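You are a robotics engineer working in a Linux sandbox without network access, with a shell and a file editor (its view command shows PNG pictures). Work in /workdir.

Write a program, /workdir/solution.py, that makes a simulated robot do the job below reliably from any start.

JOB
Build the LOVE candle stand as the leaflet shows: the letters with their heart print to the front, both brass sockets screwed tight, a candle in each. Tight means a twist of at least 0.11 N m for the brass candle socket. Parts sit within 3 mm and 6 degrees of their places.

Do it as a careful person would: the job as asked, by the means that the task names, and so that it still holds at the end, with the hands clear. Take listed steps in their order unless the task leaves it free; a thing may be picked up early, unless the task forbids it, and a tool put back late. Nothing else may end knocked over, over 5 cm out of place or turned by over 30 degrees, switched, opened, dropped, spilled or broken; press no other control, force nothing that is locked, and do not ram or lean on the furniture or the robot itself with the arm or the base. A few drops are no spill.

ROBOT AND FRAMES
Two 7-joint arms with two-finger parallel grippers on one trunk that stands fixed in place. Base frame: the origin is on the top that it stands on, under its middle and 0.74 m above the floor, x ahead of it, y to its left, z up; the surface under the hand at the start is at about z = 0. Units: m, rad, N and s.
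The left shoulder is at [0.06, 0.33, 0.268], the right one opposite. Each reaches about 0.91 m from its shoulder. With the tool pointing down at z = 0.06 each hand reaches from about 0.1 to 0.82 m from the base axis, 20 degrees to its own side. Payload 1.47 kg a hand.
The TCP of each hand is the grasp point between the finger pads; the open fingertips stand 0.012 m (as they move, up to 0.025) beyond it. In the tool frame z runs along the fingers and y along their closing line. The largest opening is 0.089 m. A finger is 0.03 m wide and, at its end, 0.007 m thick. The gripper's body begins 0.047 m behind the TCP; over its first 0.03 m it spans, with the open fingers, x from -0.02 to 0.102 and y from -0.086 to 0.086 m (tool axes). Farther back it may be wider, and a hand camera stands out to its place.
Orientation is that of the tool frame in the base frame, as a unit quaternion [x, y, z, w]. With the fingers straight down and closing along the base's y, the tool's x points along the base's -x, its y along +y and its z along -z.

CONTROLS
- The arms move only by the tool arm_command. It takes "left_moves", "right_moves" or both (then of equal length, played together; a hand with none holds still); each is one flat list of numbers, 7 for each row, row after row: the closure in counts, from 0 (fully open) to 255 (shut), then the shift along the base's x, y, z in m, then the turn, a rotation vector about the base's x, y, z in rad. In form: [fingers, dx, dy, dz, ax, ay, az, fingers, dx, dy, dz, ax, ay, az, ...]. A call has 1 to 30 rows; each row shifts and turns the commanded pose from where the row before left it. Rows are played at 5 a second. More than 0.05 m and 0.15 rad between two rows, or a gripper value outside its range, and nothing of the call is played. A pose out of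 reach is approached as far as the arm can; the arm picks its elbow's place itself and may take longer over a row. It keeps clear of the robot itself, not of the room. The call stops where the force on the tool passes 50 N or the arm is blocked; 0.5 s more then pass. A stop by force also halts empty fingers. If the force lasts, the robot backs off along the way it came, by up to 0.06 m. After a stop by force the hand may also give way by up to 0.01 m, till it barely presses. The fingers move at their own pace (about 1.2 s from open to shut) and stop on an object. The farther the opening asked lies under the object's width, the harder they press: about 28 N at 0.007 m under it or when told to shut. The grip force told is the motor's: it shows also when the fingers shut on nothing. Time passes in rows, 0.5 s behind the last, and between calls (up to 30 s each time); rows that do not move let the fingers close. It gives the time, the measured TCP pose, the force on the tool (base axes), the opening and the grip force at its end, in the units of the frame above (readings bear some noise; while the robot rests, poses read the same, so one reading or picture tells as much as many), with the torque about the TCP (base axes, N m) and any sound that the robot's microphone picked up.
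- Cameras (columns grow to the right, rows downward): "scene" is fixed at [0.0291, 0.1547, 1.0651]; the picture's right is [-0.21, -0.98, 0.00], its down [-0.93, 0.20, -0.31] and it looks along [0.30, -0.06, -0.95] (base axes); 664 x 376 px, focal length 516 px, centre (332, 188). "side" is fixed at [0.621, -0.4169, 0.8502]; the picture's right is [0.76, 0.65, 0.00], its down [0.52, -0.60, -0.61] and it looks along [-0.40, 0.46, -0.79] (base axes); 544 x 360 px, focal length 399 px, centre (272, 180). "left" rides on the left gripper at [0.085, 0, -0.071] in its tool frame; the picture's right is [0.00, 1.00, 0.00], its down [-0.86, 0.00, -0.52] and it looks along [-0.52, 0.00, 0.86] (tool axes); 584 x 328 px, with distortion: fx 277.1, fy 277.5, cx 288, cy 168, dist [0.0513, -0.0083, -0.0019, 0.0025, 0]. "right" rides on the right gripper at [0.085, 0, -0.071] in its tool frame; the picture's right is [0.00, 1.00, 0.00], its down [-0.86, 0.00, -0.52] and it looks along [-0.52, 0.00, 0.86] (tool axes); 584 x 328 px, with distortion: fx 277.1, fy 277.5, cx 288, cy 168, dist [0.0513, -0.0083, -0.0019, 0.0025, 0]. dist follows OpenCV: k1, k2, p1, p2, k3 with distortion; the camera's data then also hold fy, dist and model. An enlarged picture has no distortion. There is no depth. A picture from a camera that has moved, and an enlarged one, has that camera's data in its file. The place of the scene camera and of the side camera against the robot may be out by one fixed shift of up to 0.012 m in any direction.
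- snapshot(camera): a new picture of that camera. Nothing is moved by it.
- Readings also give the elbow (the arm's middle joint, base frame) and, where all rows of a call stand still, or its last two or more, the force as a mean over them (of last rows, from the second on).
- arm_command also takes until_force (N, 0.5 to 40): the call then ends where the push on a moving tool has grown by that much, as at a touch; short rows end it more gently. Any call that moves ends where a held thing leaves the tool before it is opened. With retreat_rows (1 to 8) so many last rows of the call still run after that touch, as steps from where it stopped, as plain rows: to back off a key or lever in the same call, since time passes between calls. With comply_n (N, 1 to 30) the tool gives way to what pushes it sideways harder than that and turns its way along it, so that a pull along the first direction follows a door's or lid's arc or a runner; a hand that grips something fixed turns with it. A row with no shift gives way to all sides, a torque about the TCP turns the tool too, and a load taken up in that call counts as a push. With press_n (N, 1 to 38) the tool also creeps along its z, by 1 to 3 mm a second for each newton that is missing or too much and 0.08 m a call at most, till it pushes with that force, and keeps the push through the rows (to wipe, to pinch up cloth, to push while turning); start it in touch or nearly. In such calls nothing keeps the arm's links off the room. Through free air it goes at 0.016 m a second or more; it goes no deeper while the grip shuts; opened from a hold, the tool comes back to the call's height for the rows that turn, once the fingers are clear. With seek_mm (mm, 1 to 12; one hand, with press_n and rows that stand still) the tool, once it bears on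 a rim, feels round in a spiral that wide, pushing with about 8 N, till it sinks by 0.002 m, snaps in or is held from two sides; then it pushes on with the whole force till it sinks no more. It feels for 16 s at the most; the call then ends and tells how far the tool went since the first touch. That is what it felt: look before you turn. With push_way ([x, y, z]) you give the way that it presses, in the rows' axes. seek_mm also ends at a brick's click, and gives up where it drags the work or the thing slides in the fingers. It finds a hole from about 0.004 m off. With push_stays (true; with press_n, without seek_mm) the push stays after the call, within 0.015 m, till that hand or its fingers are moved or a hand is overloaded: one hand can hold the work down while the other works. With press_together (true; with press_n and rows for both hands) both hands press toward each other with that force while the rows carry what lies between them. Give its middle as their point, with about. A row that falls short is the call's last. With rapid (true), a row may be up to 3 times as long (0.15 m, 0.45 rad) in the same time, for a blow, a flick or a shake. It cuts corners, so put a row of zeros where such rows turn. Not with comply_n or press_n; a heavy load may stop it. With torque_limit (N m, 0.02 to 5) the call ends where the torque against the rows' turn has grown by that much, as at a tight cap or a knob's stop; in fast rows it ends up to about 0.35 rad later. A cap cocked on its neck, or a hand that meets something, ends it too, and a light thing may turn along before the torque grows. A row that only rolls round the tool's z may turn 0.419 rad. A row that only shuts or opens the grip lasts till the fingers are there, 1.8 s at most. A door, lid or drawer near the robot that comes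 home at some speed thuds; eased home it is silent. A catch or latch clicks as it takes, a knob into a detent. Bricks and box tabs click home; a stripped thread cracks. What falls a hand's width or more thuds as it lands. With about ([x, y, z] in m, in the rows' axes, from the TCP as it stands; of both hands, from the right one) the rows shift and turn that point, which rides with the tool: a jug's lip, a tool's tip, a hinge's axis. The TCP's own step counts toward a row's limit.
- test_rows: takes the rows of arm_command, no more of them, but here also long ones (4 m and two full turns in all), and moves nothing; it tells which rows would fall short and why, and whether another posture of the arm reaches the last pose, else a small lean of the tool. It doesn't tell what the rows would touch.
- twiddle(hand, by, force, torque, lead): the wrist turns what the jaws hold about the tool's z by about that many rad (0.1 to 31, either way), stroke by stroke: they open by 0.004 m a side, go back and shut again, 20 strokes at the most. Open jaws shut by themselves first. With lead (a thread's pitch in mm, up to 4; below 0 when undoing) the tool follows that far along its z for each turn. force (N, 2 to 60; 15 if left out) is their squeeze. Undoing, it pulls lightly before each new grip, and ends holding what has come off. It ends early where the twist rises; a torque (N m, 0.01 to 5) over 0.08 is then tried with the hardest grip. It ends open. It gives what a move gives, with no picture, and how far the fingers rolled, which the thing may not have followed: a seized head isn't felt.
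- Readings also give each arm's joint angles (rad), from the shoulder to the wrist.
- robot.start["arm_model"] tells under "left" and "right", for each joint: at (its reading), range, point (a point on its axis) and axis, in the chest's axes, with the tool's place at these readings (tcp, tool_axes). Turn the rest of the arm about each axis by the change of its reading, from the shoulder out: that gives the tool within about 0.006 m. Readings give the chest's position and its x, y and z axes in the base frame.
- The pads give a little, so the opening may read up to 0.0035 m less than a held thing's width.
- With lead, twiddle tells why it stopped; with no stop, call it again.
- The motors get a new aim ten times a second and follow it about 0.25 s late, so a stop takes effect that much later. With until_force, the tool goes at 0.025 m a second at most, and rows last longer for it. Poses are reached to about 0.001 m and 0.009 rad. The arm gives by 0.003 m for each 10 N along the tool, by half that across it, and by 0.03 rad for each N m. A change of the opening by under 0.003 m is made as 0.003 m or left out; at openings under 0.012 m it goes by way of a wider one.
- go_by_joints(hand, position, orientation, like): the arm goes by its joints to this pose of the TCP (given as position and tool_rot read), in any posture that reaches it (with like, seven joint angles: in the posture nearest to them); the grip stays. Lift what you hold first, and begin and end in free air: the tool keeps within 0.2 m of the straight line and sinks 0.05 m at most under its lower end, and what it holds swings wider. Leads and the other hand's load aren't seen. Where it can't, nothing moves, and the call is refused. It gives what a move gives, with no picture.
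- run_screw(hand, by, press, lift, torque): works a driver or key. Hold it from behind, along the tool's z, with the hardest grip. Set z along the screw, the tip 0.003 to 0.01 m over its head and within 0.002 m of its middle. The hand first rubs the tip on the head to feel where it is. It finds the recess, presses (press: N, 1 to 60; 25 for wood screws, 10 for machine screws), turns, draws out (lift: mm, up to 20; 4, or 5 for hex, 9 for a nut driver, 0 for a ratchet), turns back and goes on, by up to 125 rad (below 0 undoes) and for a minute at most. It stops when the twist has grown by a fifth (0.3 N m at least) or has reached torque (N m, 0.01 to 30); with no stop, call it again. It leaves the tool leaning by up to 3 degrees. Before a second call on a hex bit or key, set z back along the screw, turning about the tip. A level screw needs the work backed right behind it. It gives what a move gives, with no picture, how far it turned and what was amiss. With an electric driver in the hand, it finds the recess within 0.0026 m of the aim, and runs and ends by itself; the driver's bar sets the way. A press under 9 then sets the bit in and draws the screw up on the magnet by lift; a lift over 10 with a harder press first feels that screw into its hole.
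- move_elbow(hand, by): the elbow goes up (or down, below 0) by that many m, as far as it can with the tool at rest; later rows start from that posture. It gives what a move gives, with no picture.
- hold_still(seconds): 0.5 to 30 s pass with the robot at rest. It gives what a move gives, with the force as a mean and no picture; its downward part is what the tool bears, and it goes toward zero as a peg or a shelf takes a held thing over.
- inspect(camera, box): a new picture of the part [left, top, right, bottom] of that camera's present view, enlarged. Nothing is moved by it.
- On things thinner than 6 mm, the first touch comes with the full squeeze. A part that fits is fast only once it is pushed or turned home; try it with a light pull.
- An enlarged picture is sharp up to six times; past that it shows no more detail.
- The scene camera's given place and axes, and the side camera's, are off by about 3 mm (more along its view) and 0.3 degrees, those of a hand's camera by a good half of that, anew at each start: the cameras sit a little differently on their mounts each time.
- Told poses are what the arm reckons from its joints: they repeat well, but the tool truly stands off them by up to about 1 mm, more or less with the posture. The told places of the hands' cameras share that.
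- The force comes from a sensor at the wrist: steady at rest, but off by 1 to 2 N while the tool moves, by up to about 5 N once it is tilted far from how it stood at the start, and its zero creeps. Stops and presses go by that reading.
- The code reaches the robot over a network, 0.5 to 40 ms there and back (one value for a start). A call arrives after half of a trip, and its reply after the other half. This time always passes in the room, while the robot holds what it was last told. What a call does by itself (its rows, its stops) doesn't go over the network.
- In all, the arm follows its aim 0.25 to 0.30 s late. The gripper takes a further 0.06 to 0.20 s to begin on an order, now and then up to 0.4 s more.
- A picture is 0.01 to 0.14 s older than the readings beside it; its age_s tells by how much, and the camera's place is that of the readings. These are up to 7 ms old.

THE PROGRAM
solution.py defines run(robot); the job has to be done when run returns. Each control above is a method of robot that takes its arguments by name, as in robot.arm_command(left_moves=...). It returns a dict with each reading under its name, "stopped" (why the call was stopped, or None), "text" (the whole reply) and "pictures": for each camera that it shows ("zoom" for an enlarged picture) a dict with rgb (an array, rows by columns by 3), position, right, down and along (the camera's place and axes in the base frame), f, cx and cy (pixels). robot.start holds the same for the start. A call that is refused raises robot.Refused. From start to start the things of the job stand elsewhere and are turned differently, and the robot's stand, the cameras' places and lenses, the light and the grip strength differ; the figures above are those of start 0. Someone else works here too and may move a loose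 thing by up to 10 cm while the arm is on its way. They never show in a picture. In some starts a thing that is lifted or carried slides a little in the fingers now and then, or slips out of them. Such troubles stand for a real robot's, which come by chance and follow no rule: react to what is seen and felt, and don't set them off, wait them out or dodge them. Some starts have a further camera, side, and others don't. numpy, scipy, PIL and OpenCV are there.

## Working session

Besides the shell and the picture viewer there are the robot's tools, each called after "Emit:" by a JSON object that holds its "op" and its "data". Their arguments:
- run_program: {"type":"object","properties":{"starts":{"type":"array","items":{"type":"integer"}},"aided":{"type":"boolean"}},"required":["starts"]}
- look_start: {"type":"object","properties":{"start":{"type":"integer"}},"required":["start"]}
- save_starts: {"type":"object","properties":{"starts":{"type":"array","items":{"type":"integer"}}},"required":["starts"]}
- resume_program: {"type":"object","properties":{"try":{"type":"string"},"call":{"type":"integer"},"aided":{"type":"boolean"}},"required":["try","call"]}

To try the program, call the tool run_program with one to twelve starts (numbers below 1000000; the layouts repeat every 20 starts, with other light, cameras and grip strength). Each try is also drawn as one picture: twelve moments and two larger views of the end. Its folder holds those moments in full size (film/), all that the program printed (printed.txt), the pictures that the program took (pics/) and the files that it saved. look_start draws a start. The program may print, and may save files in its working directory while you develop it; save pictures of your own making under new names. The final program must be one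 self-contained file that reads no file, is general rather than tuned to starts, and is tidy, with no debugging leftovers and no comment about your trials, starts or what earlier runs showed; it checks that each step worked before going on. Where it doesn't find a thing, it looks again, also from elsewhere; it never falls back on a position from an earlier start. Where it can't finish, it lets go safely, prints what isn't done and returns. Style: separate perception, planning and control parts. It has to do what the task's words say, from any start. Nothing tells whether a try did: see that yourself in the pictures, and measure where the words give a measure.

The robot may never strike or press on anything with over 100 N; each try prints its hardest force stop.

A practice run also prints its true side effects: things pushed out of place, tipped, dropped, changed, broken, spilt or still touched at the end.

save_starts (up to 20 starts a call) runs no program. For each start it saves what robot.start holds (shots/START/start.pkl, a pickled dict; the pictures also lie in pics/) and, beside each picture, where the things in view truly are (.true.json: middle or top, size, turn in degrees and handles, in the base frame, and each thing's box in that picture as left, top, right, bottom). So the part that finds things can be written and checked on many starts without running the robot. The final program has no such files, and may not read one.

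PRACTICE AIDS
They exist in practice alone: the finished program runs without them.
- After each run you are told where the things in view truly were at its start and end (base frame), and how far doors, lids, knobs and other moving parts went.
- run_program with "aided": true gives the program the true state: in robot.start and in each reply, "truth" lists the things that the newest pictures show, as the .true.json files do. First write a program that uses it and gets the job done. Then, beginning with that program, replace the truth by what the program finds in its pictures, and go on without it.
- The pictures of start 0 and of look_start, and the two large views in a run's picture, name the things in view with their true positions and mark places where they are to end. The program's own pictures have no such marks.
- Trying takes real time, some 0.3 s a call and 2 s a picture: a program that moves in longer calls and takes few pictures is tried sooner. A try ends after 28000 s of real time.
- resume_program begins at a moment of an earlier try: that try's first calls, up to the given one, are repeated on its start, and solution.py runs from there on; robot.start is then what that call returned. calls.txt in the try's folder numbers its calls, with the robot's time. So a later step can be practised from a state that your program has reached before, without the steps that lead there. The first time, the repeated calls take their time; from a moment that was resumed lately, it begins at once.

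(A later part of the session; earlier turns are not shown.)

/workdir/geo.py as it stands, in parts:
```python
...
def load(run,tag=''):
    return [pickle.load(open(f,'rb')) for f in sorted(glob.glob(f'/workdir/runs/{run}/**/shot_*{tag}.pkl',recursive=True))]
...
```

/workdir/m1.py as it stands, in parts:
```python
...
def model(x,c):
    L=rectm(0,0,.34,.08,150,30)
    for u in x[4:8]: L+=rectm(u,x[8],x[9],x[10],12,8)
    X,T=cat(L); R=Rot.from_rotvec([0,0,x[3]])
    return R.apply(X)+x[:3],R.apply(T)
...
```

View /workdir/tmp/a.png

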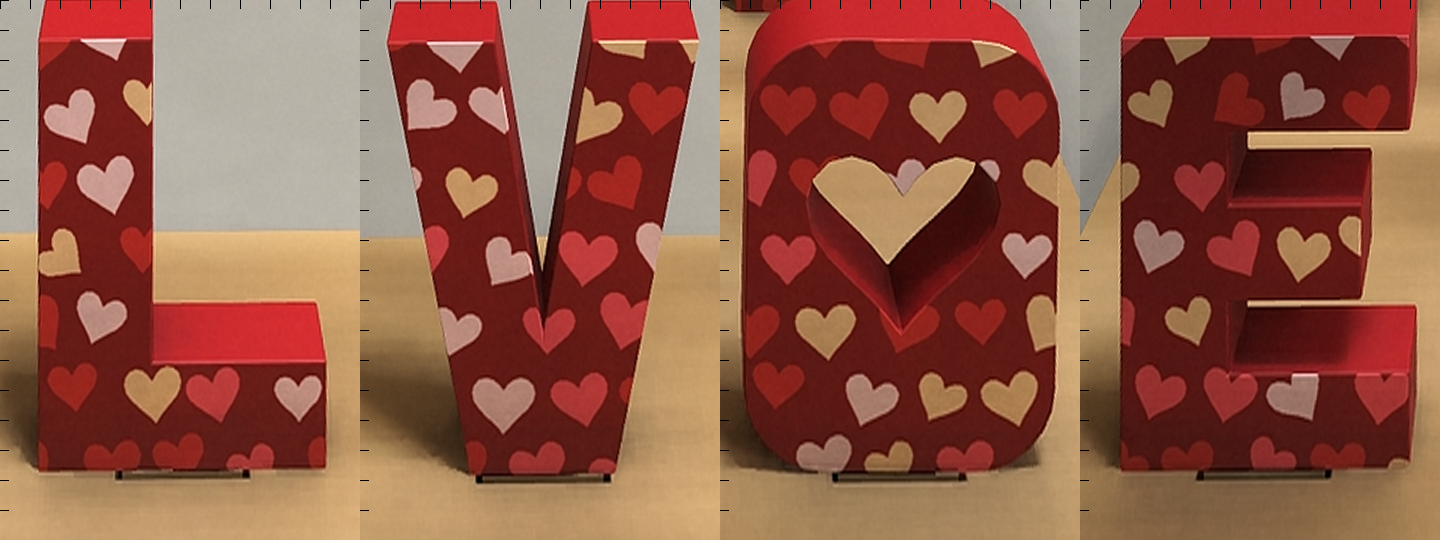

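```bash
cd /workdir; cat > m3.py <<'EOF'
from geo import *
np.set_printoptions(precision=4,suppress=True,linewidth=200)
ims=[]
for s in range(20):
    d=pickle.load(open(f'shots/{s}/start.pkl','rb'))
    for h in ('left','right'):
        p=d['pictures'][h]; R=Rot.from_quat(d[h+'_tool_rot'])
        if h=='left' or s<3: print(s,h,R.inv().apply(p['position']-d[h+'_position']),R.inv().apply(p['along']),p['f'],p['cx'],p['cy'],p['rgb'].shape[:2],p.get('dist'),np.round(d['left_joint angles'],2),np.round(d['right_joint angles'],2))
    ims.append(cv2.resize(d['pictures']['right' if s%2 else 'left']['rgb'],(350,197),interpolation=cv2.INTER_AREA)[:,:,::-1])
cv2.imwrite('tmp/a.png',np.vstack([np.hstack(ims[i:i+4]) for i in range(0,20,4)]))
EOF
python3 m3.py
```

```text
0 left [ 0.0847  0.0008 -0.0718] [-0.5149 -0.0019  0.8573] 277.1 288.0 168.0 (328, 584) [ 0.0513 -0.0083 -0.0019  0.0025  0.    ] [ 1.24 -1.05 -0.8   2.28 -0.68  1.71 -2.48] [ 0.76 -0.24 -0.09  2.   -0.02  1.38 -2.46]
0 right [ 0.0844  0.0006 -0.0704] [-0.5155 -0.0012  0.8569] 277.1 288.0 168.0 (328, 584) [ 0.0513 -0.0083 -0.0019  0.0025  0.    ] [ 1.24 -1.05 -0.8   2.28 -0.68  1.71 -2.48] [ 0.76 -0.24 -0.09  2.   -0.02  1.38 -2.46]
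1 left [ 0.0844 -0.001  -0.0717] [-0.5173  0.0002  0.8558] 277.1 288.0 168.0 (328, 584) [ 0.0513 -0.0083 -0.0019  0.0025  0.    ] [ 0.68 -0.24 -0.25  2.22 -0.06  1.15 -2.68] [ 1.44 -0.4  -0.89  2.14 -0.32  1.28 -2.45]
1 right [ 0.0851 -0.0008 -0.0701] [-0.5178 -0.0008  0.8555] 277.1 288.0 168.0 (328, 584) [ 0.0513 -0.0083 -0.0019  0.0025  0.    ] [ 0.68 -0.24 -0.25  2.22 -0.06  1.15 -2.68] [ 1.44 -0.4  -0.89  2.14 -0.32  1.28 -2.45]
2 left [ 0.0858 -0.0005 -0.0716] [-0.5181  0.0004  0.8553] 277.1 288.0 168.0 (328, 584) [ 0.0513 -0.0083 -0.0019  0.0025  0.    ] [ 0.81 -0.22 -0.13  2.08 -0.03  1.27 -2.44] [ 1.26 -0.87 -0.68  2.18 -0.5   1.68 -2.43]
2 right [ 0.0859  0.0001 -0.0702] [-0.5185 -0.0003  0.8551] 277.1 288.0 168.0 (328, 584) [ 0.0513 -0.0083 -0.0019  0.0025  0.    ] [ 0.81 -0.22 -0.13  2.08 -0.03  1.27 -2.44] [ 1.26 -0.87 -0.68  2.18 -0.5   1.68 -2.43]
3 left [ 0.0851 -0.0008 -0.0722] [-0.5153 -0.0012  0.857 ] 277.1 288.0 168.0 (328, 584) [ 0.0513 -0.0083 -0.0019  0.0025  0.    ] [ 1.4  -0.52 -0.97  2.24 -0.45  1.24 -2.49] [ 1.68 -0.53 -1.13  2.12 -0.5   1.3  -2.38]
4 left [ 0.0855 -0.0007 -0.0716] [-0.5174 -0.0015  0.8558] 277.1 288.0 168.0 (328, 584) [ 0.0513 -0.0083 -0.0019  0.0025  0.    ] [ 0.65 -0.39 -0.27  2.12 -0.1   1.4  -2.72] [ 1.49 -0.45 -0.91  2.11 -0.36  1.34 -2.42]
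5 left [ 0.086   0.0004 -0.0717] [-0.5176 -0.0014  0.8557] 277.1 288.0 168.0 (328, 584) [ 0.0513 -0.0083 -0.0019  0.0025  0.    ] [ 0.65 -0.4  -0.27  2.14 -0.11  1.39 -2.73] [ 0.86 -0.35 -0.23  2.14 -0.08  1.35 -2.47]
6 left [ 0.0856 -0.0006 -0.0713] [-0.5165  0.0002  0.8564] 277.1 288.0 168.0 (328, 584) [ 0.0513 -0.0083 -0.0019  0.0025  0.    ] [ 0.57 -0.18  0.12  1.97  0.02  1.36 -2.47] [ 1.25 -0.89 -0.67  2.2  -0.51  1.69 -2.42]
7 left [ 0.0847 -0.0003 -0.0715] [-0.5164 -0.003   0.8563] 277.1 288.0 168.0 (328, 584) [ 0.0513 -0.0083 -0.0019  0.0025  0.    ] [ 0.92 -0.67 -0.33  2.22 -0.2   1.56 -2.49] [ 0.84 -0.31 -0.19  2.15 -0.06  1.3  -2.47]
8 left [ 0.0844  0.0003 -0.0715] [-0.5179 -0.0022  0.8555] 277.1 288.0 168.0 (328, 584) [ 0.0513 -0.0083 -0.0019  0.0025  0.    ] [ 0.92 -0.56 -0.32  2.17 -0.17  1.5  -2.48] [ 0.64 -0.11 -0.13  2.02 -0.02  1.24 -2.62]
9 left [ 0.0852  0.0011 -0.0718] [-0.5165 -0.0002  0.8562] 277.1 288.0 168.0 (328, 584) [ 0.0513 -0.0083 -0.0019  0.0025  0.    ] [ 0.69 -0.25 -0.25  2.15 -0.06  1.24 -2.67] [ 1.07 -0.51 -0.42  2.21 -0.2   1.4  -2.41]
10 left [ 0.0853  0.0008 -0.0714] [-0.5176 -0.0023  0.8557] 277.1 288.0 168.0 (328, 584) [ 0.0513 -0.0083 -0.0019  0.0025  0.    ] [ 0.93 -0.53 -0.32  2.21 -0.16  1.44 -2.48] [ 0.97 -0.37 -0.32  2.17 -0.12  1.32 -2.44]
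11 left [ 0.0842  0.     -0.0719] [-0.5164  0.0003  0.8564] 277.1 288.0 168.0 (328, 584) [ 0.0513 -0.0083 -0.0019  0.0025  0.    ] [ 0.7  -0.14  0.01  2.05  0.    1.23 -2.43] [-1.06 -0.34  0.8   2.08  0.25  1.31  2.79]
12 left [ 0.0856 -0.0007 -0.0716] [-0.5154 -0.0012  0.8569] 277.1 288.0 168.0 (328, 584) [ 0.0513 -0.0083 -0.0019  0.0025  0.    ] [ 1.88 -0.82 -1.44  1.83 -0.81  1.49 -2.55] [ 1.09 -0.48 -0.43  2.2  -0.2   1.38 -2.41]
13 left [ 0.0861  0.001  -0.0721] [-0.5171 -0.0004  0.8559] 277.1 288.0 168.0 (328, 584) [ 0.0513 -0.0083 -0.0019  0.0025  0.    ] [ 0.43  0.06  0.2   1.9  -0.01  1.18 -2.51] [ 1.36 -0.79 -1.08  2.07 -0.68  1.52 -2.67]
14 left [ 0.0862  0.0002 -0.0719] [-0.5174 -0.0022  0.8558] 277.1 288.0 168.0 (328, 584) [ 0.0513 -0.0083 -0.0019  0.0025  0.    ] [ 0.1   0.31  0.55  1.47 -0.16  1.41 -2.48] [-1.11 -0.39  0.6   2.24  0.22  1.24  2.52]
15 left [ 0.0857 -0.0003 -0.0717] [-0.5164 -0.0014  0.8563] 277.1 288.0 168.0 (328, 584) [ 0.0513 -0.0083 -0.0019  0.0025  0.    ] [ 1.04 -0.34 -0.37  2.14 -0.12  1.32 -2.42] [ 1.29 -0.76 -0.76  2.27 -0.5   1.49 -2.41]
16 left [ 0.0842 -0.0002 -0.0716] [-0.5179 -0.0013  0.8554] 277.1 288.0 168.0 (328, 584) [ 0.0513 -0.0083 -0.0019  0.0025  0.    ] [ 1.08 -0.5  -0.42  2.17 -0.2   1.44 -2.41] [ 1.41 -0.56 -0.83  2.13 -0.41  1.42 -2.42]
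17 left [ 0.0844 -0.0008 -0.0718] [-0.5162 -0.      0.8565] 277.1 288.0 168.0 (328, 584) [ 0.0513 -0.0083 -0.0019  0.0025  0.    ] [ 0.19  0.2   0.46  1.71 -0.09  1.25 -2.48] [ 1.04 -0.87 -0.59  2.26 -0.44  1.64 -2.55]
18 left [ 0.0843  0.0005 -0.0715] [-0.5164 -0.      0.8563] 277.1 288.0 168.0 (328, 584) [ 0.0513 -0.0083 -0.0019  0.0025  0.    ] [ 1.06 -0.37 -0.38  2.05 -0.13  1.44 -2.42] [ 1.43 -0.53 -0.84  2.11 -0.39  1.42 -2.42]
19 left [ 0.0858  0.     -0.0715] [-0.517   0.0009  0.856 ] 277.1 288.0 168.0 (328, 584) [ 0.0513 -0.0083 -0.0019  0.0025  0.    ] [ 0.84 -0.26 -0.17  2.09 -0.05  1.32 -2.46] [ 1.32 -0.7  -0.74  2.15 -0.45  1.55 -2.42]
```

View /workdir/tmp/a.png

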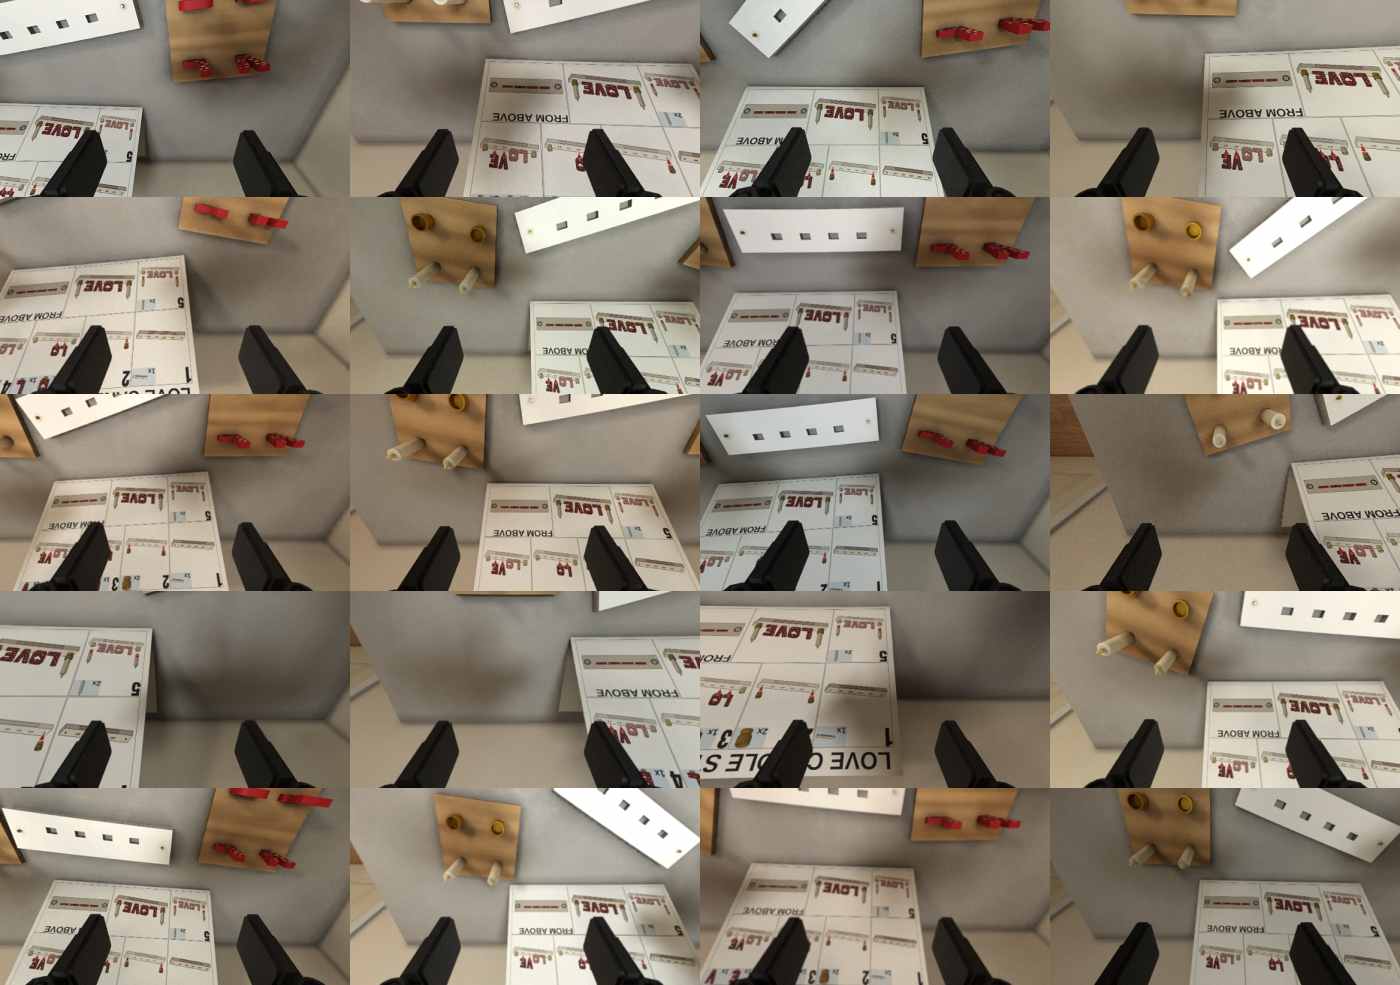

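```bash
mkdir -p /workdir/src; cd /workdir; cat > src/a_geometry.py <<'EOF'
"""Builds the LOVE candle stand: two brass sockets, four letters, two candles.

The file has five parts: geometry (frames and the parts' shapes), perception,
planning, control, and the job that ties them together. Poses are 4 x 4
matrices in the robot's base frame; units are m, rad and N.
"""
import itertools

import cv2
import numpy as np
from scipy.spatial import ConvexHull
from scipy.spatial.transform import Rotation

# =============================================================================
# Geometry: frames
# =============================================================================

MM = 0.001
UP = np.array([0.0, 0.0, 1.0])


def frame(rotation=np.eye(3), position=(0, 0, 0)):
    pose = np.eye(4)
    pose[:3, :3], pose[:3, 3] = rotation, position
    return pose


def shift(x=0.0, y=0.0, z=0.0):
    return frame(position=(x, y, z))


def turn(x=0.0, y=0.0, z=0.0):
    return frame(Rotation.from_rotvec([x, y, z]).as_matrix())


def nudge(step):
    """The pose made of a shift (first three numbers) and a rotation vector."""
    return shift(*step[:3]) @ turn(*step[3:])


def placed(x, y, z, yaw=0.0):
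    return shift(x, y, z) @ turn(z=yaw)


def inverse(pose):
    return frame(pose[:3, :3].T, -pose[:3, :3].T @ pose[:3, 3])


def carry(pose, points):
    return np.asarray(points) @ pose[:3, :3].T + pose[:3, 3]


def rotvec(pose):
    return Rotation.from_matrix(pose[:3, :3]).as_rotvec()


def yaw_of(pose):
    return np.arctan2(pose[1, 0], pose[0, 0])


def tilt_of(pose):
    return np.arccos(np.clip(pose[2, 2], -1, 1))


def wrap(angle):
    return (angle + np.pi) % (2 * np.pi) - np.pi


def unit(vectors):
    return vectors / (np.linalg.norm(vectors, axis=-1, keepdims=True) + 1e-12)


def gap(a, b):
    """The level distance between two poses."""
    return np.linalg.norm(a[:2, 3] - b[:2, 3])


def pointing_down(yaw):
    """The tool's turn with the fingers down; at yaw 0 its camera is on the robot's side."""
    return turn(z=yaw) @ turn(y=np.pi)


EOF
cat > src/b_shapes.py <<'EOF'
# =============================================================================
# Geometry: the shapes of the parts
# =============================================================================

STAND_TOP = 26 * MM
STUD_X, STUD_HEIGHT = 150 * MM, 8 * MM
SLOT_X = {"L": -87 * MM, "O": -29 * MM, "V": 29 * MM, "E": 87 * MM}
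SLOT_Y = 8 * MM
BOARD_TOP = 15 * MM
LETTER_HEIGHT, LETTER_THICKNESS, TENON = 72 * MM, 12 * MM, 11 * MM
SOCKET_HEIGHT, SOCKET_RADIUS = 34 * MM, 15 * MM
CANDLE_BODY, CANDLE_HEIGHT, CANDLE_RADIUS = 100 * MM, 119 * MM, 10.5 * MM


class Solid:
    """A convex body that hides what lies behind it."""

    def __init__(self, corners):
        self.corners = np.asarray(corners, float)
        self.planes = np.unique(ConvexHull(self.corners).equations.round(6), axis=0)

    def hides(self, eye, points, margin):
        """Which of the points' lines of sight cross the body, grown by the margin."""
        at_eye = self.planes[:, :3] @ eye + self.planes[:, 3] - margin
        rate = (points - eye) @ self.planes[:, :3].T
        crossing = -at_eye / np.where(np.abs(rate) < 1e-12, 1e-12, rate)
        enters = np.where(rate < 0, crossing, 0.0).max(axis=1)
        leaves = np.where(rate >= 0, crossing, 1.0).min(axis=1)
        return enters < np.minimum(leaves, 1.0)


class Shape:
    """A part as the cameras see it: sharp edges, round walls about its z, and solid pieces."""

    def __init__(self, name, colour, edges, solids, walls=()):
        self.name, self.colour, self.walls = name, colour, walls
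        self.points = np.vstack([e[0] for e in edges]) if edges else np.zeros((0, 3))
        self.tangents = np.vstack([e[1] for e in edges]) if edges else np.zeros((0, 3))
        self.solids = [Solid(s) for s in solids]
        self.corners = np.vstack([s.corners for s in self.solids])
        self.middle = (self.corners.min(axis=0) + self.corners.max(axis=0)) / 2

    def hides(self, eye, points, margin):
        return np.any([s.hides(eye, points, margin) for s in self.solids], axis=0)

    def contour(self, eye):
        """Points and tangents of the edges that show from eye, all in the part's own frame."""
        pieces = [(self.points, self.tangents)]
        bearing, reach = np.arctan2(eye[1], eye[0]), np.hypot(eye[0], eye[1])
        for r0, z0, r1, z1 in self.walls:
            radius_at_eye = r0 + (r1 - r0) * (eye[2] - z0) / (z1 - z0)
            if abs(radius_at_eye) < 0.95 * reach:
                for a in bearing + np.array([-1, 1]) * np.arccos(radius_at_eye / reach):
                    c, s = np.cos(a), np.sin(a)
                    pieces.append(line((r0 * c, r0 * s, z0), (r1 * c, r1 * s, z1)))
        points, tangents = (np.vstack(p) for p in zip(*pieces))
        shown = ~self.hides(eye, points, -0.1 * MM)
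        return points[shown], tangents[shown]


def line(a, b, spacing=1.5 * MM):
    a, b = np.asarray(a, float), np.asarray(b, float)
    count = max(1, int(np.linalg.norm(b - a) / spacing))
    steps = (np.arange(count) + 1) / (count + 1)
    return a + steps[:, None] * (b - a), np.tile(unit(b - a), (count, 1))


def loop(corners, spacing=1.5 * MM):
    return [line(a, b, spacing) for a, b in zip(corners, np.roll(corners, -1, axis=0))]


def circle(radius, z, count=48):
    a = np.arange(count) * 2 * np.pi / count
    return np.c_[radius * np.cos(a), radius * np.sin(a), np.full(count, z)], np.c_[-np.sin(a), np.cos(a), 0 * a]


def rectangle(x, y, z, length, width):
    return np.array([(x + i * length / 2, y + j * width / 2, z) for i, j in ((-1, -1), (1, -1), (1, 1), (-1, 1))])


def block(xs, ys, zs):
    return np.array(list(itertools.product(xs, ys, zs)))


def drum(*rings):
    return np.vstack([circle(radius, z, 24)[0] for radius, z in rings])


def make_stand():
    """Origin: the middle of its top. x runs the way the word reads, y to the back."""
    edges = loop(rectangle(0, 0, 0, 0.34, 0.08), 5 * MM)
    for x in SLOT_X.values():
        edges += loop(rectangle(x, SLOT_Y, 0, 20.55 * MM, 12.55 * MM))
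    return Shape("stand", "white", edges, [block((-0.17, 0.17), (-0.04, 0.04), (-STAND_TOP, 0))])


def make_letter(name, outline, pieces, hole=(), sharp=True):
    """Origin: the middle of the tenon's root. x runs as read, the print faces -y. Sizes in mm."""
    def face(corners, side):
        return np.array([(x * MM, side * LETTER_THICKNESS / 2, z * MM) for x, z in corners])

    tenon = [(-10, 0), (-10, -TENON / MM), (10, -TENON / MM), (10, 0)]
    outline = list(outline) + tenon
    edges = [e for side in (-1, 1) for ring in (outline, hole) if len(ring) for e in loop(face(ring, side))]
    creases = outline if sharp else tenon
    edges += [line(a, b) for a, b in zip(face(creases, -1), face(creases, 1))]
    return Shape(name, "red", edges, [np.vstack([face(p, -1), face(p, 1)]) for p in list(pieces) + [tenon]])


def make_letters():
    """Each outline runs from the tenon's right round to its left."""
    def bar(x0, x1, z0, z1):
        return [(x0, z0), (x1, z0), (x1, z1), (x0, z1)]

    ring = [(x + 16 * np.cos(a), z + 16 * np.sin(a))
            for k, (x, z) in enumerate([(10, 16), (10, 56), (-10, 56), (-10, 16)])
            for a in (k - 1 + np.linspace(0, 1, 6)) * np.pi / 2]
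    return {
        "L": make_letter("L", [(24, 0), (24, 18), (-5, 18), (-5, 72), (-24, 72), (-24, 0)],
                         [bar(-24, 24, 0, 18), bar(-24, -5, 0, 72)]),
        "O": make_letter("O", ring[1:-1], [ring], sharp=False),
        "V": make_letter("V", [(12, 0), (26, 72), (8, 72), (0, 23), (-8, 72), (-26, 72), (-12, 0)],
                         [[(s * 12, 0), (s * 26, 72), (s * 8, 72), (-s * 3.75, 0)] for s in (-1, 1)]),
        "E": make_letter("E", [(24, 0), (24, 16), (-6, 16), (-6, 28), (16, 28), (16, 44), (-6, 44), (-6, 56),
                               (24, 56), (24, 72), (-24, 72), (-24, 0)],
                         [bar(-24, -6, 0, 72), bar(-24, 24, 0, 16), bar(-24, 16, 28, 44), bar(-24, 24, 56, 72)]),
    }


def make_socket():
    """Origin: the middle of its foot."""
    edges = [circle(14.2 * MM, SOCKET_HEIGHT), circle(11.5 * MM, SOCKET_HEIGHT), circle(13 * MM, 0)]
    walls = [(SOCKET_RADIUS, 14 * MM, SOCKET_RADIUS, 33 * MM)]
    solids = [drum((SOCKET_RADIUS, 14 * MM), (SOCKET_RADIUS, 33 * MM), (14.2 * MM, SOCKET_HEIGHT)),
              drum((13 * MM, 0), (13 * MM, 14 * MM))]
    return Shape("socket", "brass", edges, solids, walls)


def make_candle():
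    """Origin: the middle of its foot."""
    edges = [circle(CANDLE_RADIUS, CANDLE_BODY), circle(CANDLE_RADIUS, 0)]
    walls = [(CANDLE_RADIUS, 0, CANDLE_RADIUS, CANDLE_BODY)]
    solids = [drum((CANDLE_RADIUS, 0), (CANDLE_RADIUS, CANDLE_BODY)),
              drum((2 * MM, CANDLE_BODY), (4 * MM, 108 * MM), (0.5 * MM, CANDLE_HEIGHT))]
    return Shape("candle", "cream", edges, solids, walls)


def finger_reach(opening):
    """How far the fingertips stand beyond the TCP; they swing forward as they close."""
    return np.sqrt(0.055 ** 2 - (opening / 2 - 0.0089) ** 2) - 0.030


def make_fingers(opening):
    """The two fingers with their links, in the tool frame."""
    tip, half = finger_reach(opening), opening / 2
    solids = [np.vstack([block((-0.015, 0.015), (s * half, s * (half + 0.008)), (tip,)),
                         block((-0.017, 0.017), (s * half, s * (half + 0.024)), (tip - 0.040,)),
                         block((-0.020, 0.020), (s * half, s * (half + 0.045)), (tip - 0.075,))]) for s in (-1, 1)]
    return Shape("fingers", "black", [], solids)


STAND, LETTERS, SOCKET, CANDLE = make_stand(), make_letters(), make_socket(), make_candle()


EOF
cat > src/c_vision.py <<'EOF'
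# =============================================================================
# Perception: pictures, and fitting shapes to them
# =============================================================================

class View:
    """One picture with its camera model. Blockers are (shape, pose) pairs that may hide things."""

    def __init__(self, picture, mount_error=np.eye(4), blockers=()):
        self.rgb = np.asarray(picture["rgb"])
        axes = np.column_stack([picture[k] for k in ("right", "down", "along")])
        self.told = frame(Rotation.from_matrix(axes).as_matrix(), picture["position"])
        self.pose = self.told @ mount_error
        self.focal = np.array([picture["f"], picture.get("fy", picture["f"])])
        self.centre = np.array([picture["cx"], picture["cy"]]) - 0.5
        self.distortion = picture.get("dist")
        self.size = np.array(self.rgb.shape[1::-1])
        self.blockers = list(blockers)
        self.smooth = cv2.GaussianBlur(np.sqrt(self.rgb.astype(np.float32) * 255), (0, 0), 1.0)

    def project(self, points):
        local = (np.asarray(points) - self.pose[:3, 3]) @ self.pose[:3, :3]
        depth = np.maximum(local[..., 2], 1e-3)
        x, y = np.clip(local[..., 0] / depth, -2, 2), np.clip(local[..., 1] / depth, -2, 2)
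        if self.distortion is not None:
            k1, k2, p1, p2, k3 = self.distortion
            r = x * x + y * y
            gain = 1 + r * (k1 + r * (k2 + r * k3))
            x, y = (x * gain + 2 * p1 * x * y + p2 * (r + 2 * x * x),
                    y * gain + 2 * p2 * x * y + p1 * (r + 2 * y * y))
        return np.stack([x, y], axis=-1) * self.focal + self.centre

    def covers(self, pixels, border=2):
        return np.all((pixels >= border) & (pixels <= self.size - 1 - border), axis=-1)

    def pixels_per_metre(self, point):
        return self.focal[0] / np.linalg.norm(point - self.pose[:3, 3])

    def unblocked(self, points, blockers=(), margin=1.0 * MM):
        free = self.covers(self.project(points))
        for shape, pose in self.blockers + list(blockers):
            back = inverse(pose)
            free &= ~shape.hides(carry(back, self.pose[:3, 3]), carry(back, points), margin)
        return free


def sample(image, pixels):
    """The image's values at a two-dimensional array of pixel places."""
    return cv2.remap(image, pixels.astype(np.float32), None, cv2.INTER_LINEAR, borderMode=cv2.BORDER_REPLICATE)


class EdgeMatches:
    """A shape's visible edge points in one view, each paired with the nearest strong edge there."""

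    def __init__(self, view, shape, pose, reach, blockers=()):
        points, tangents = shape.contour(carry(inverse(pose), view.pose[:3, 3]))
        shown = view.unblocked(carry(pose, points), blockers)
        self.view, self.points = view, points[shown]
        self.scale = view.pixels_per_metre(carry(pose, shape.middle))
        self.normals = self.targets = np.zeros((0, 2))
        self.found = np.zeros(0, bool)
        if shown.any():
            pixels = view.project(carry(pose, self.points))
            along = unit(view.project(carry(pose, self.points + 1e-4 * tangents[shown])) - pixels)
            self.normals = along[:, ::-1] * (-1, 1)
            offsets, self.found = self._search(pixels, along, max(2.0, reach * self.scale))
            self.targets = pixels + offsets[:, None] * self.normals

    def _search(self, pixels, along, reach):
        steps = np.arange(-np.ceil(reach) - 1.5, np.ceil(reach) + 1.6, 0.5)
        across = pixels[:, None] + steps[None, :, None] * self.normals[:, None]
        profile = sum(sample(self.view.smooth, across + k * along[:, None]) for k in (-1.5, 0, 1.5)) / 3
        strength = np.linalg.norm(profile[:, 4:] - profile[:, :-4], axis=2)
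        before, here, after = strength[:, :-2], strength[:, 1:-1], strength[:, 2:]
        steps = steps[3:-3]
        peaks = (here >= before) & (here > after) & (here > 4.0) & self.view.covers(across[:, 3:-3], 1)
        merit = peaks * np.sqrt(np.minimum(here, 60)) * np.exp(-0.5 * (steps / reach) ** 2)
        best = (np.arange(len(pixels)), merit.argmax(axis=1))
        bend = np.minimum(before[best] - 2 * here[best] + after[best], -1e-6)
        return steps[best[1]] + 0.25 * (before[best] - after[best]) / bend, merit[best] > 0

    def misses(self, pose):
        """How far, in pixels, each point lies beside its edge with the shape at that pose."""
        return ((self.view.project(carry(pose, self.points)) - self.targets) * self.normals).sum(axis=1)

    def supported(self, pose):
        return self.found & (np.abs(self.misses(pose)) < max(0.9, 0.3 * MM * self.scale))


def solve(misses, start, spread, softness):
    """Robust least squares. Each unknown is held near zero by its spread; a spread of 0 fixes it."""
    values, free = np.array(start, float), np.flatnonzero(spread)
    spread = np.asarray(spread, float)[free]
    miss = misses(values)
    slopes = np.column_stack([(misses(values + 1e-6 * np.eye(len(values))[k]) - miss) / 1e-6 for k in free])
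    step = np.zeros(len(free))
    for _ in range(8):
        weight = 1 / (1 + ((miss + slopes @ step) / softness) ** 2) / (1.0 + softness) ** 2
        step = -np.linalg.solve(slopes.T @ (weight[:, None] * slopes) + np.diag(spread ** -2),
                                slopes.T @ (weight * miss) + values[free] / spread ** 2)
    values[free] += step
    return values


def narrowing(reach):
    """The search widths of a fit's rounds."""
    return list(np.geomspace(reach, 0.5 * MM, 6)) + [0.5 * MM]


def softness_of(matches, reach):
    return np.concatenate([np.full(m.found.sum(), max(0.5, 0.25 * reach * m.scale)) for m in matches])


class Sighting:
    """Where a shape was seen, and what share of its visible edges the pictures bear out."""

    def __init__(self, shape, pose, views, blockers=()):
        supported = np.concatenate([EdgeMatches(v, shape, pose, 0.5 * MM, blockers).supported(pose) for v in views])
        self.shape, self.pose, self.count = shape, pose, len(supported)
        self.support = supported.sum() / max(len(supported), 30)


def fit(views, shape, guess, spread, reach=3 * MM, blockers=(), pivot=None):
    """Moves a shape onto its edges. Spread: how far it may shift and turn along the pivot's axes."""
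    pivot = guess if pivot is None else pivot
    rest = inverse(pivot) @ guess

    def pose_for(step):
        return pivot @ nudge(step) @ rest

    step = np.zeros(6)
    for width in narrowing(reach):
        matches = [EdgeMatches(v, shape, pose_for(step), width, blockers) for v in views]
        if sum(m.found.sum() for m in matches) < 8:
            break
        step = solve(lambda s: np.concatenate([m.misses(pose_for(s))[m.found] for m in matches]),
                     step, spread, softness_of(matches, width))
    return Sighting(shape, pose_for(step), views, blockers)


def calibrate(views, stand, blockers=()):
    """How a hand's camera truly sits on its mount, from views of the stand at several wrist turns."""
    def pose_for(values):
        for view in views:
            view.pose = view.told @ nudge(values[6:])
        return stand @ nudge(values[:6])

    def misses(values):
        pose = pose_for(values)
        return np.concatenate([m.misses(pose)[m.found] for m in matches])

    values = np.zeros(12)
    spread = [0.02, 0.02, 0.05 * MM, 0.001, 0.001, 0.1] + [1.5 * MM] * 3 + [0.004] * 3
    for width in narrowing(5 * MM) + [0.5 * MM]:
        matches = [EdgeMatches(v, STAND, pose_for(values), width, blockers) for v in views]
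        values = solve(misses, values, spread, softness_of(matches, width))
    return nudge(values[6:]), Sighting(STAND, pose_for(values), views, blockers)


EOF
cat src/a_*.py src/b_*.py src/c_*.py > core.py
cat > dev.py <<'EOF'
import pickle
from core import *
np.set_printoptions(precision=4,suppress=True,linewidth=200)
MOUNT=frame(np.column_stack([[0,1,0],[-0.8564,0,-0.5163],[-0.5163,0,0.8564]]),[0.085,0,-0.071])
class Dev:
    def __init__(s,robot):
        s.r=robot; s.s=robot.start; s.grip={'left':0,'right':0}; s.n=0; s.fix={'left':np.eye(4),'right':np.eye(4)}
    def tool(s,h): return frame(Rotation.from_quat(s.s[h+'_tool_rot']).as_matrix(),s.s[h+'_position'])
    def rows(s,h,T,step=0.04,via=None):
        T0=s.tool(h); d=T[:3,3]-T0[:3,3]; rv=rotvec(T@inverse(T0)) if via is None else np.array(via)
        n=int(max(1,np.ceil(np.linalg.norm(d)/step),np.ceil(np.linalg.norm(rv)/0.14)))
        return [float(x) for _ in range(n) for x in [s.grip[h],*(d/n),*(rv/n)]]
    def cmd(s,h,rows,**k):
        s.s=s.r.arm_command(**{h+'_moves':[float(x) for x in rows]},**k)
        if s.s['stopped']: print('STOP',s.s['stopped'])
        return s.s
    def go(s,h,T,step=0.04,via=None,hold=1,**k):
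        return s.cmd(h,s.rows(h,T,step,via)+[s.grip[h],0,0,0,0,0,0]*hold,**k)
    def fingers(s,h,c,n=2):
        s.grip[h]=c; return s.cmd(h,[c,0,0,0,0,0,0]*n)
    def brief(s,h,tag=''):
        x=s.s; print(tag,'t',x['time_s'],x[h+'_position'],x[h+'_tool_rot'],'F',x[h+'_ft_force'],'T',x[h+'_torque'],'w',x[h+'_width'],x[h+'_gripper_force'],'j7',x[h+'_joint angles'][6],x['stopped'])
        for l in x['text'].split('\n'):
            if not (l.startswith(('left_','right_','chest','time_s')) or 'allow a turn' in l): print('    |',l)
    def shot(s,cam,box=None,tag=''):
        r=s.r.snapshot(camera=cam) if box is None else s.r.inspect(camera=cam,box=[int(b) for b in box])
        p=r['pictures'][cam if box is None else 'zoom']
        pickle.dump(dict(pic=p,state={k:v for k,v in s.s.items() if k!='pictures'},truth=r.get('truth'),cam=cam,fix=s.fix.get(cam)),open(f'shot_{s.n:03d}_{tag}.pkl','wb')); s.n+=1
        s.truth=r.get('truth')
        if cam in s.fix: return View(p,s.fix[cam],[(make_fingers(s.s[cam+'_width']),s.tool(cam))])
        return View(p)
    def things(s,name,T=None):
        return [t for t in (T or s.r.start['truth']) if name in t['name']]
    def zoom(s,h,X,half,tag=''):
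        q=carry(inverse(s.tool(h)@MOUNT),X); u=288+277*q[0]/q[2]; v=168+277*q[1]/q[2]; hh=half*277/q[2]; W,H=584,328
        return s.shot(h,[max(0,u-hh*W/H),max(0,v-hh),min(W,u+hh*W/H),min(H,v+hh)],tag)
def down(x,y,z,yaw): return shift(x,y,z)@pointing_down(yaw)
def aim(X,yaw,dist,tilt=0):
    R=pointing_down(yaw)@turn(y=tilt); C=R@MOUNT
    return shift(*(np.array(X)-dist*C[:3,2]-C[:3,3]))@R
def desc(T): return f'{T[:3,3]*1000} yaw {np.degrees(yaw_of(T)):.2f} tilt {np.degrees(tilt_of(T)):.2f}'
def draw(view,items,scale=1):
    im=cv2.resize(view.rgb,None,fx=scale,fy=scale,interpolation=cv2.INTER_CUBIC)[:,:,::-1].copy()
    for shape,pose in items:
        if shape.name=='fingers':
            for so in shape.solids: cv2.polylines(im,[cv2.convexHull((view.project(carry(pose,so.corners))*scale).astype(np.int32))],True,(255,255,0),1)
            continue
        m=EdgeMatches(view,shape,pose,0.5*MM)
        if not len(m.points): continue
        for p,ok in zip(view.project(carry(pose,m.points)),m.supported(pose)):
            cv2.circle(im,tuple(np.round(((p+.5)*scale-.5)*16).astype(int)),12,(0,255,0) if ok else (255,0,255),-1,cv2.LINE_AA,4)
    return im
def grid(ims,cols,out):
    h=max(i.shape[0] for i in ims); w=max(i.shape[1] for i in ims); L=[]
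    for i in ims:
        c=np.zeros((h,w,3),np.uint8); c[:i.shape[0],:i.shape[1]]=i; L.append(c)
    while len(L)%cols: L.append(L[0]*0)
    cv2.imwrite(out,np.vstack([np.hstack(L[i:i+cols]) for i in range(0,len(L),cols)]))
def load(run,tag=''):
    import glob
    return [pickle.load(open(f,'rb')) for f in sorted(glob.glob(f'/workdir/runs/{run}*/**/shot_*{tag}.pkl',recursive=True))]
def toolof(s,h=None):
    h=h or s['cam']; return frame(Rotation.from_quat(s['state'][h+'_tool_rot']).as_matrix(),s['state'][h+'_position'])
def viewof(s):
    if s['cam'] in('left','right'): return View(s['pic'],s['fix'],[(make_fingers(s['state'][s['cam']+'_width']),toolof(s))])
    return View(s['pic'])
EOF
cat > solution.py <<'EOF'
import sys; sys.path.insert(0,'/workdir')
from dev import *
def run(robot):
    d=Dev(robot); h='right'
    st=d.things('stand')[0]; S=placed(*st['centre'][:2],STAND_TOP,np.radians(st['yaw']))
    d.go('left',down(0.3,0.45,0.3,0.5))
    c=S[:3,3]; views=[]
    for yaw in (0,-1.05,-2.1,-3.14):
        d.go(h,down(c[0],c[1],0.15,yaw),hold=3); d.brief(h)
        views.append(d.shot(h,tag='cal')); views.append(d.zoom(h,c,0.05,'cal'))
    fix,sg=calibrate(views,S); print('fix',fix[:3,3],rotvec(fix),desc(sg.pose),sg.support)
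    for v in views: print(desc(fit([v],STAND,sg.pose,[.01,.01,0,0,0,.1]).pose))
    d.fix[h]=fix; S=sg.pose
    d.go(h,down(c[0],c[1],0.2,-1.57))
    for cnt in (60,120,160,200,220,0):
        d.fingers(h,cnt); d.brief(h,f'cnt {cnt}')
        if cnt in (120,220): d.shot(h,tag='fingers')
    t=d.things('socket')[0]; P=placed(*t['centre'][:2],BOARD_TOP); yaw=np.radians(-33-90)
    d.go(h,down(P[0,3],P[1,3],0.2,yaw)); d.go(h,down(P[0,3],P[1,3],0.10,yaw),hold=3)
    v=d.zoom(h,P[:3,3]+[0,0,.02],0.03,'sock'); sg=fit([v],SOCKET,P,[.01,.01,0,0,0,0]); print('socket',desc(sg.pose),sg.support); P=sg.pose
    d.fingers(h,100)
    d.go(h,down(P[0,3],P[1,3],0.047,yaw),step=0.02,hold=3); d.brief(h)
    v=d.zoom(h,P[:3,3]+[0,0,.025],0.03,'sock'); sg=fit([v],SOCKET,P,[.01,.01,0,0,0,0]); print('socket',desc(sg.pose),sg.support); P=sg.pose
    d.fingers(h,255); d.brief(h,'grip')
    d.go(h,down(P[0,3],P[1,3],0.15,yaw),hold=3); d.brief(h,'lift')
    G=d.tool(h)@turn(y=np.pi)@shift(z=-0.032)
    v=d.zoom(h,G[:3,3]+[0,0,.025],0.03,'held'); sg=fit([v],SOCKET,G,[.01,.01,.01,.05,.05,0]); print('held',desc(turn(y=np.pi)@inverse(d.tool(h))@sg.pose),sg.support)
    B=S@shift(x=STUD_X)
    d.go(h,down(B[0,3],B[1,3],0.15,-1.57))
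    d.go(h,down(B[0,3],B[1,3],0.09,-1.57),hold=3)
    d.shot(h,tag='over')
    d.go('left',aim(B[:3,3]+[0,0,.03],-1.2+np.pi*0,0.25,-0.7) if False else aim(B[:3,3]+[0,0,.03],np.radians(-60),0.25,-0.6),hold=3); d.brief('left')
    d.shot('left',tag='side'); d.zoom('left',B[:3,3]+[0,0,.04],0.045,'side')
EOF
```

```text
(no output)
```

Emit:
{"op": "run_program", "data": {"starts": [0], "aided": true}}

```text
start 0: the program ran to its end; ended at 43 s after 37 calls; force stops 0; side effects: love cup is still touched; picture: runs/004_start0/film.png
truly, at the start (base frame, m): letter stand middle [0.326, 0.118, 0.017], turned -79.0 degrees; block letter l middle [0.403, 0.401, 0.045], turned -85.0 degrees; block letter o middle [0.294, 0.39, 0.045], turned -85.0 degrees; block letter v middle [0.394, 0.501, 0.045], turned -85.0 degrees; block letter e middle [0.284, 0.491, 0.045], turned -85.0 degrees; battery taper candle middle [0.43, -0.219, 0.063], turned -123.0 degrees; battery taper candle middle [0.381, -0.295, 0.063], turned -123.0 degrees; brass candle socket middle [0.35, -0.168, 0.032], turned -123.0 degrees; brass candle socket middle [0.301, -0.243, 0.032], turned -123.0 degrees; letter board middle [0.344, 0.446, 0.008], turned -85.0 degrees; candle board middle [0.363, -0.23, 0.008], turned -123.0 degrees; leaflet middle [0.618, 0.061, 0.133], turned -92.0 degrees
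truly, at the end (base frame, m): letter stand middle [0.326, 0.118, 0.017], turned -79.0 degrees; block letter l middle [0.403, 0.401, 0.045], turned -85.0 degrees; block letter o middle [0.294, 0.39, 0.045], turned -85.0 degrees; block letter v middle [0.394, 0.501, 0.045], turned -85.0 degrees; block letter e middle [0.284, 0.491, 0.045], turned -85.0 degrees; battery taper candle middle [0.43, -0.219, 0.063], turned -123.0 degrees; battery taper candle middle [0.381, -0.295, 0.063], turned -123.0 degrees; brass candle socket middle [0.355, -0.03, 0.075], turned -90.0 degrees; brass candle socket middle [0.301, -0.243, 0.032], turned -123.0 degrees; candle board middle [0.363, -0.23, 0.008], turned -123.0 degrees; leaflet middle [0.618, 0.061, 0.133], turned -92.0 degrees; letter board middle [0.344, 0.446, 0.008], turned -85.0 degrees
.0] w 0.0887 0.1 j7 -2.08 None
 t 7.0 [0.3265, 0.1179, 0.1491] [0.502, 0.865, -0.001, 0.0] F [-0.1, -0.1, -0.1] T [0.02, -0.01, 0.0] w 0.0887 0.2 j7 -1.049 None
 t 9.8 [0.3252, 0.1179, 0.15] [0.866, 0.499, 0.0, -0.001] F [0.0, -0.3, -0.2] T [0.06, 0.0, 0.01] w 0.0887 0.2 j7 -0.037 None
 t 12.7 [0.3261, 0.1183, 0.1502] [1.0, 0.001, -0.001, 0.001] F [0.3, 0.0, -0.1] T [0.01, 0.04, 0.0] w 0.0887 0.0 j7 0.986 None
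fix [0.0022 0.0013 0.0002] [-0.0011 -0.0008 -0.0023] [326.7217 117.5747  25.9993] yaw -79.16 tilt 0.03 0.9713527851458886
[326.7806 117.6357  25.9993] yaw -79.15 tilt 0.03
[326.7173 117.5748  25.9993] yaw -79.13 tilt 0.03
[326.7378 117.575   25.9993] yaw -79.15 tilt 0.03
[326.6463 117.6402  25.9993] yaw -79.17 tilt 0.03
[326.7587 117.3835  25.9994] yaw -79.18 tilt 0.03
[326.7583 117.4596  25.9994] yaw -79.16 tilt 0.03
[326.6663 117.5694  25.9993] yaw -79.17 tilt 0.03
[326.7373 117.6115  25.9993] yaw -79.18 tilt 0.03
cnt 60 t 17.4 [0.3262, 0.1179, 0.2012] [0.707, 0.707, 0.002, 0.001] F [0.0, 0.1, -0.2] T [-0.02, 0.0, 0.0] w 0.068 0.0 j7 -0.536 None
cnt 120 t 18.8 [0.3262, 0.1179, 0.2011] [0.707, 0.707, 0.002, 0.001] F [0.2, -0.2, -0.2] T [0.03, 0.02, 0.01] w 0.0467 0.0 j7 -0.536 None
cnt 160 t 20.2 [0.3262, 0.1179, 0.2011] [0.708, 0.706, 0.002, 0.001] F [0.1, 0.0, 0.0] T [0.01, 0.01, 0.0] w 0.0329 0.0 j7 -0.534 None
cnt 200 t 21.6 [0.3262, 0.1179, 0.2011] [0.708, 0.706, 0.002, 0.001] F [0.1, 0.0, -0.1] T [0.01, 0.01, 0.01] w 0.0188 0.0 j7 -0.534 None
cnt 220 t 22.8 [0.3263, 0.1179, 0.201] [0.708, 0.706, 0.002, 0.001] F [0.0, -0.1, -0.2] T [0.02, 0.0, 0.0] w 0.012 0.0 j7 -0.534 None
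cnt 0 t 24.8 [0.3263, 0.1179, 0.2009] [0.708, 0.706, 0.002, 0.001] F [0.3, -0.1, -0.1] T [0.02, 0.04, 0.0] w 0.0887 0.0 j7 -0.534 None
socket [ 350.5869 -167.1471   15.    ] yaw 0.00 tilt 0.00 0.6338028169014085
 t 32.3 [0.3507, -0.1676, 0.047] [0.878, 0.478, -0.001, 0.0] F [0.1, -0.2, -0.2] T [0.04, 0.02, 0.01] w 0.054 0.1 j7 -0.45 None
socket [ 350.9163 -167.0697   15.    ] yaw 0.00 tilt 0.00 0.6666666666666666
grip t 33.9 [0.3508, -0.1676, 0.047] [0.878, 0.478, -0.001, 0.0] F [0.2, -0.5, -0.1] T [0.06, 0.03, 0.01] w 0.03 27.9 j7 -0.45 None
lift t 35.7 [0.3505, -0.1672, 0.1499] [0.878, 0.478, -0.001, 0.0] F [0.2, -0.4, -1.0] T [0.06, 0.03, 0.01] w 0.03 28.4 j7 -0.361 None
held [ -0.2542   0.1371 -31.9939] yaw 0.00 tilt 1.14 0.9482758620689655
 t 42.7 [0.2968, 0.0723, 0.1489] [0.477, 0.827, -0.15, 0.255] F [-0.1, 1.0, 0.0] T [-0.12, 0.0, -0.04] w 0.0887 0.1 j7 -2.506 None
```

```bash
cd /workdir; cat > v1.py <<'EOF'
from dev import *
S=load('004'); print(len(S)); St=placed(.32672,.11757,.026,np.radians(-79.16))
ims=[]
for i in (8,9):
    v=viewof(S[i]); ims.append(draw(v,v.blockers))
for i in (10,11):
    v=viewof(S[i]); ims.append(draw(v,v.blockers+[(SOCKET,placed(.3507,-.1671,.015))]))
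v=viewof(S[12]); ims.append(draw(v,[]))
for i in (13,14,15): ims.append(draw(viewof(S[i]),[]))
grid(ims,2,'tmp/a.png')
EOF
python3 v1.py
```

```text
16
```

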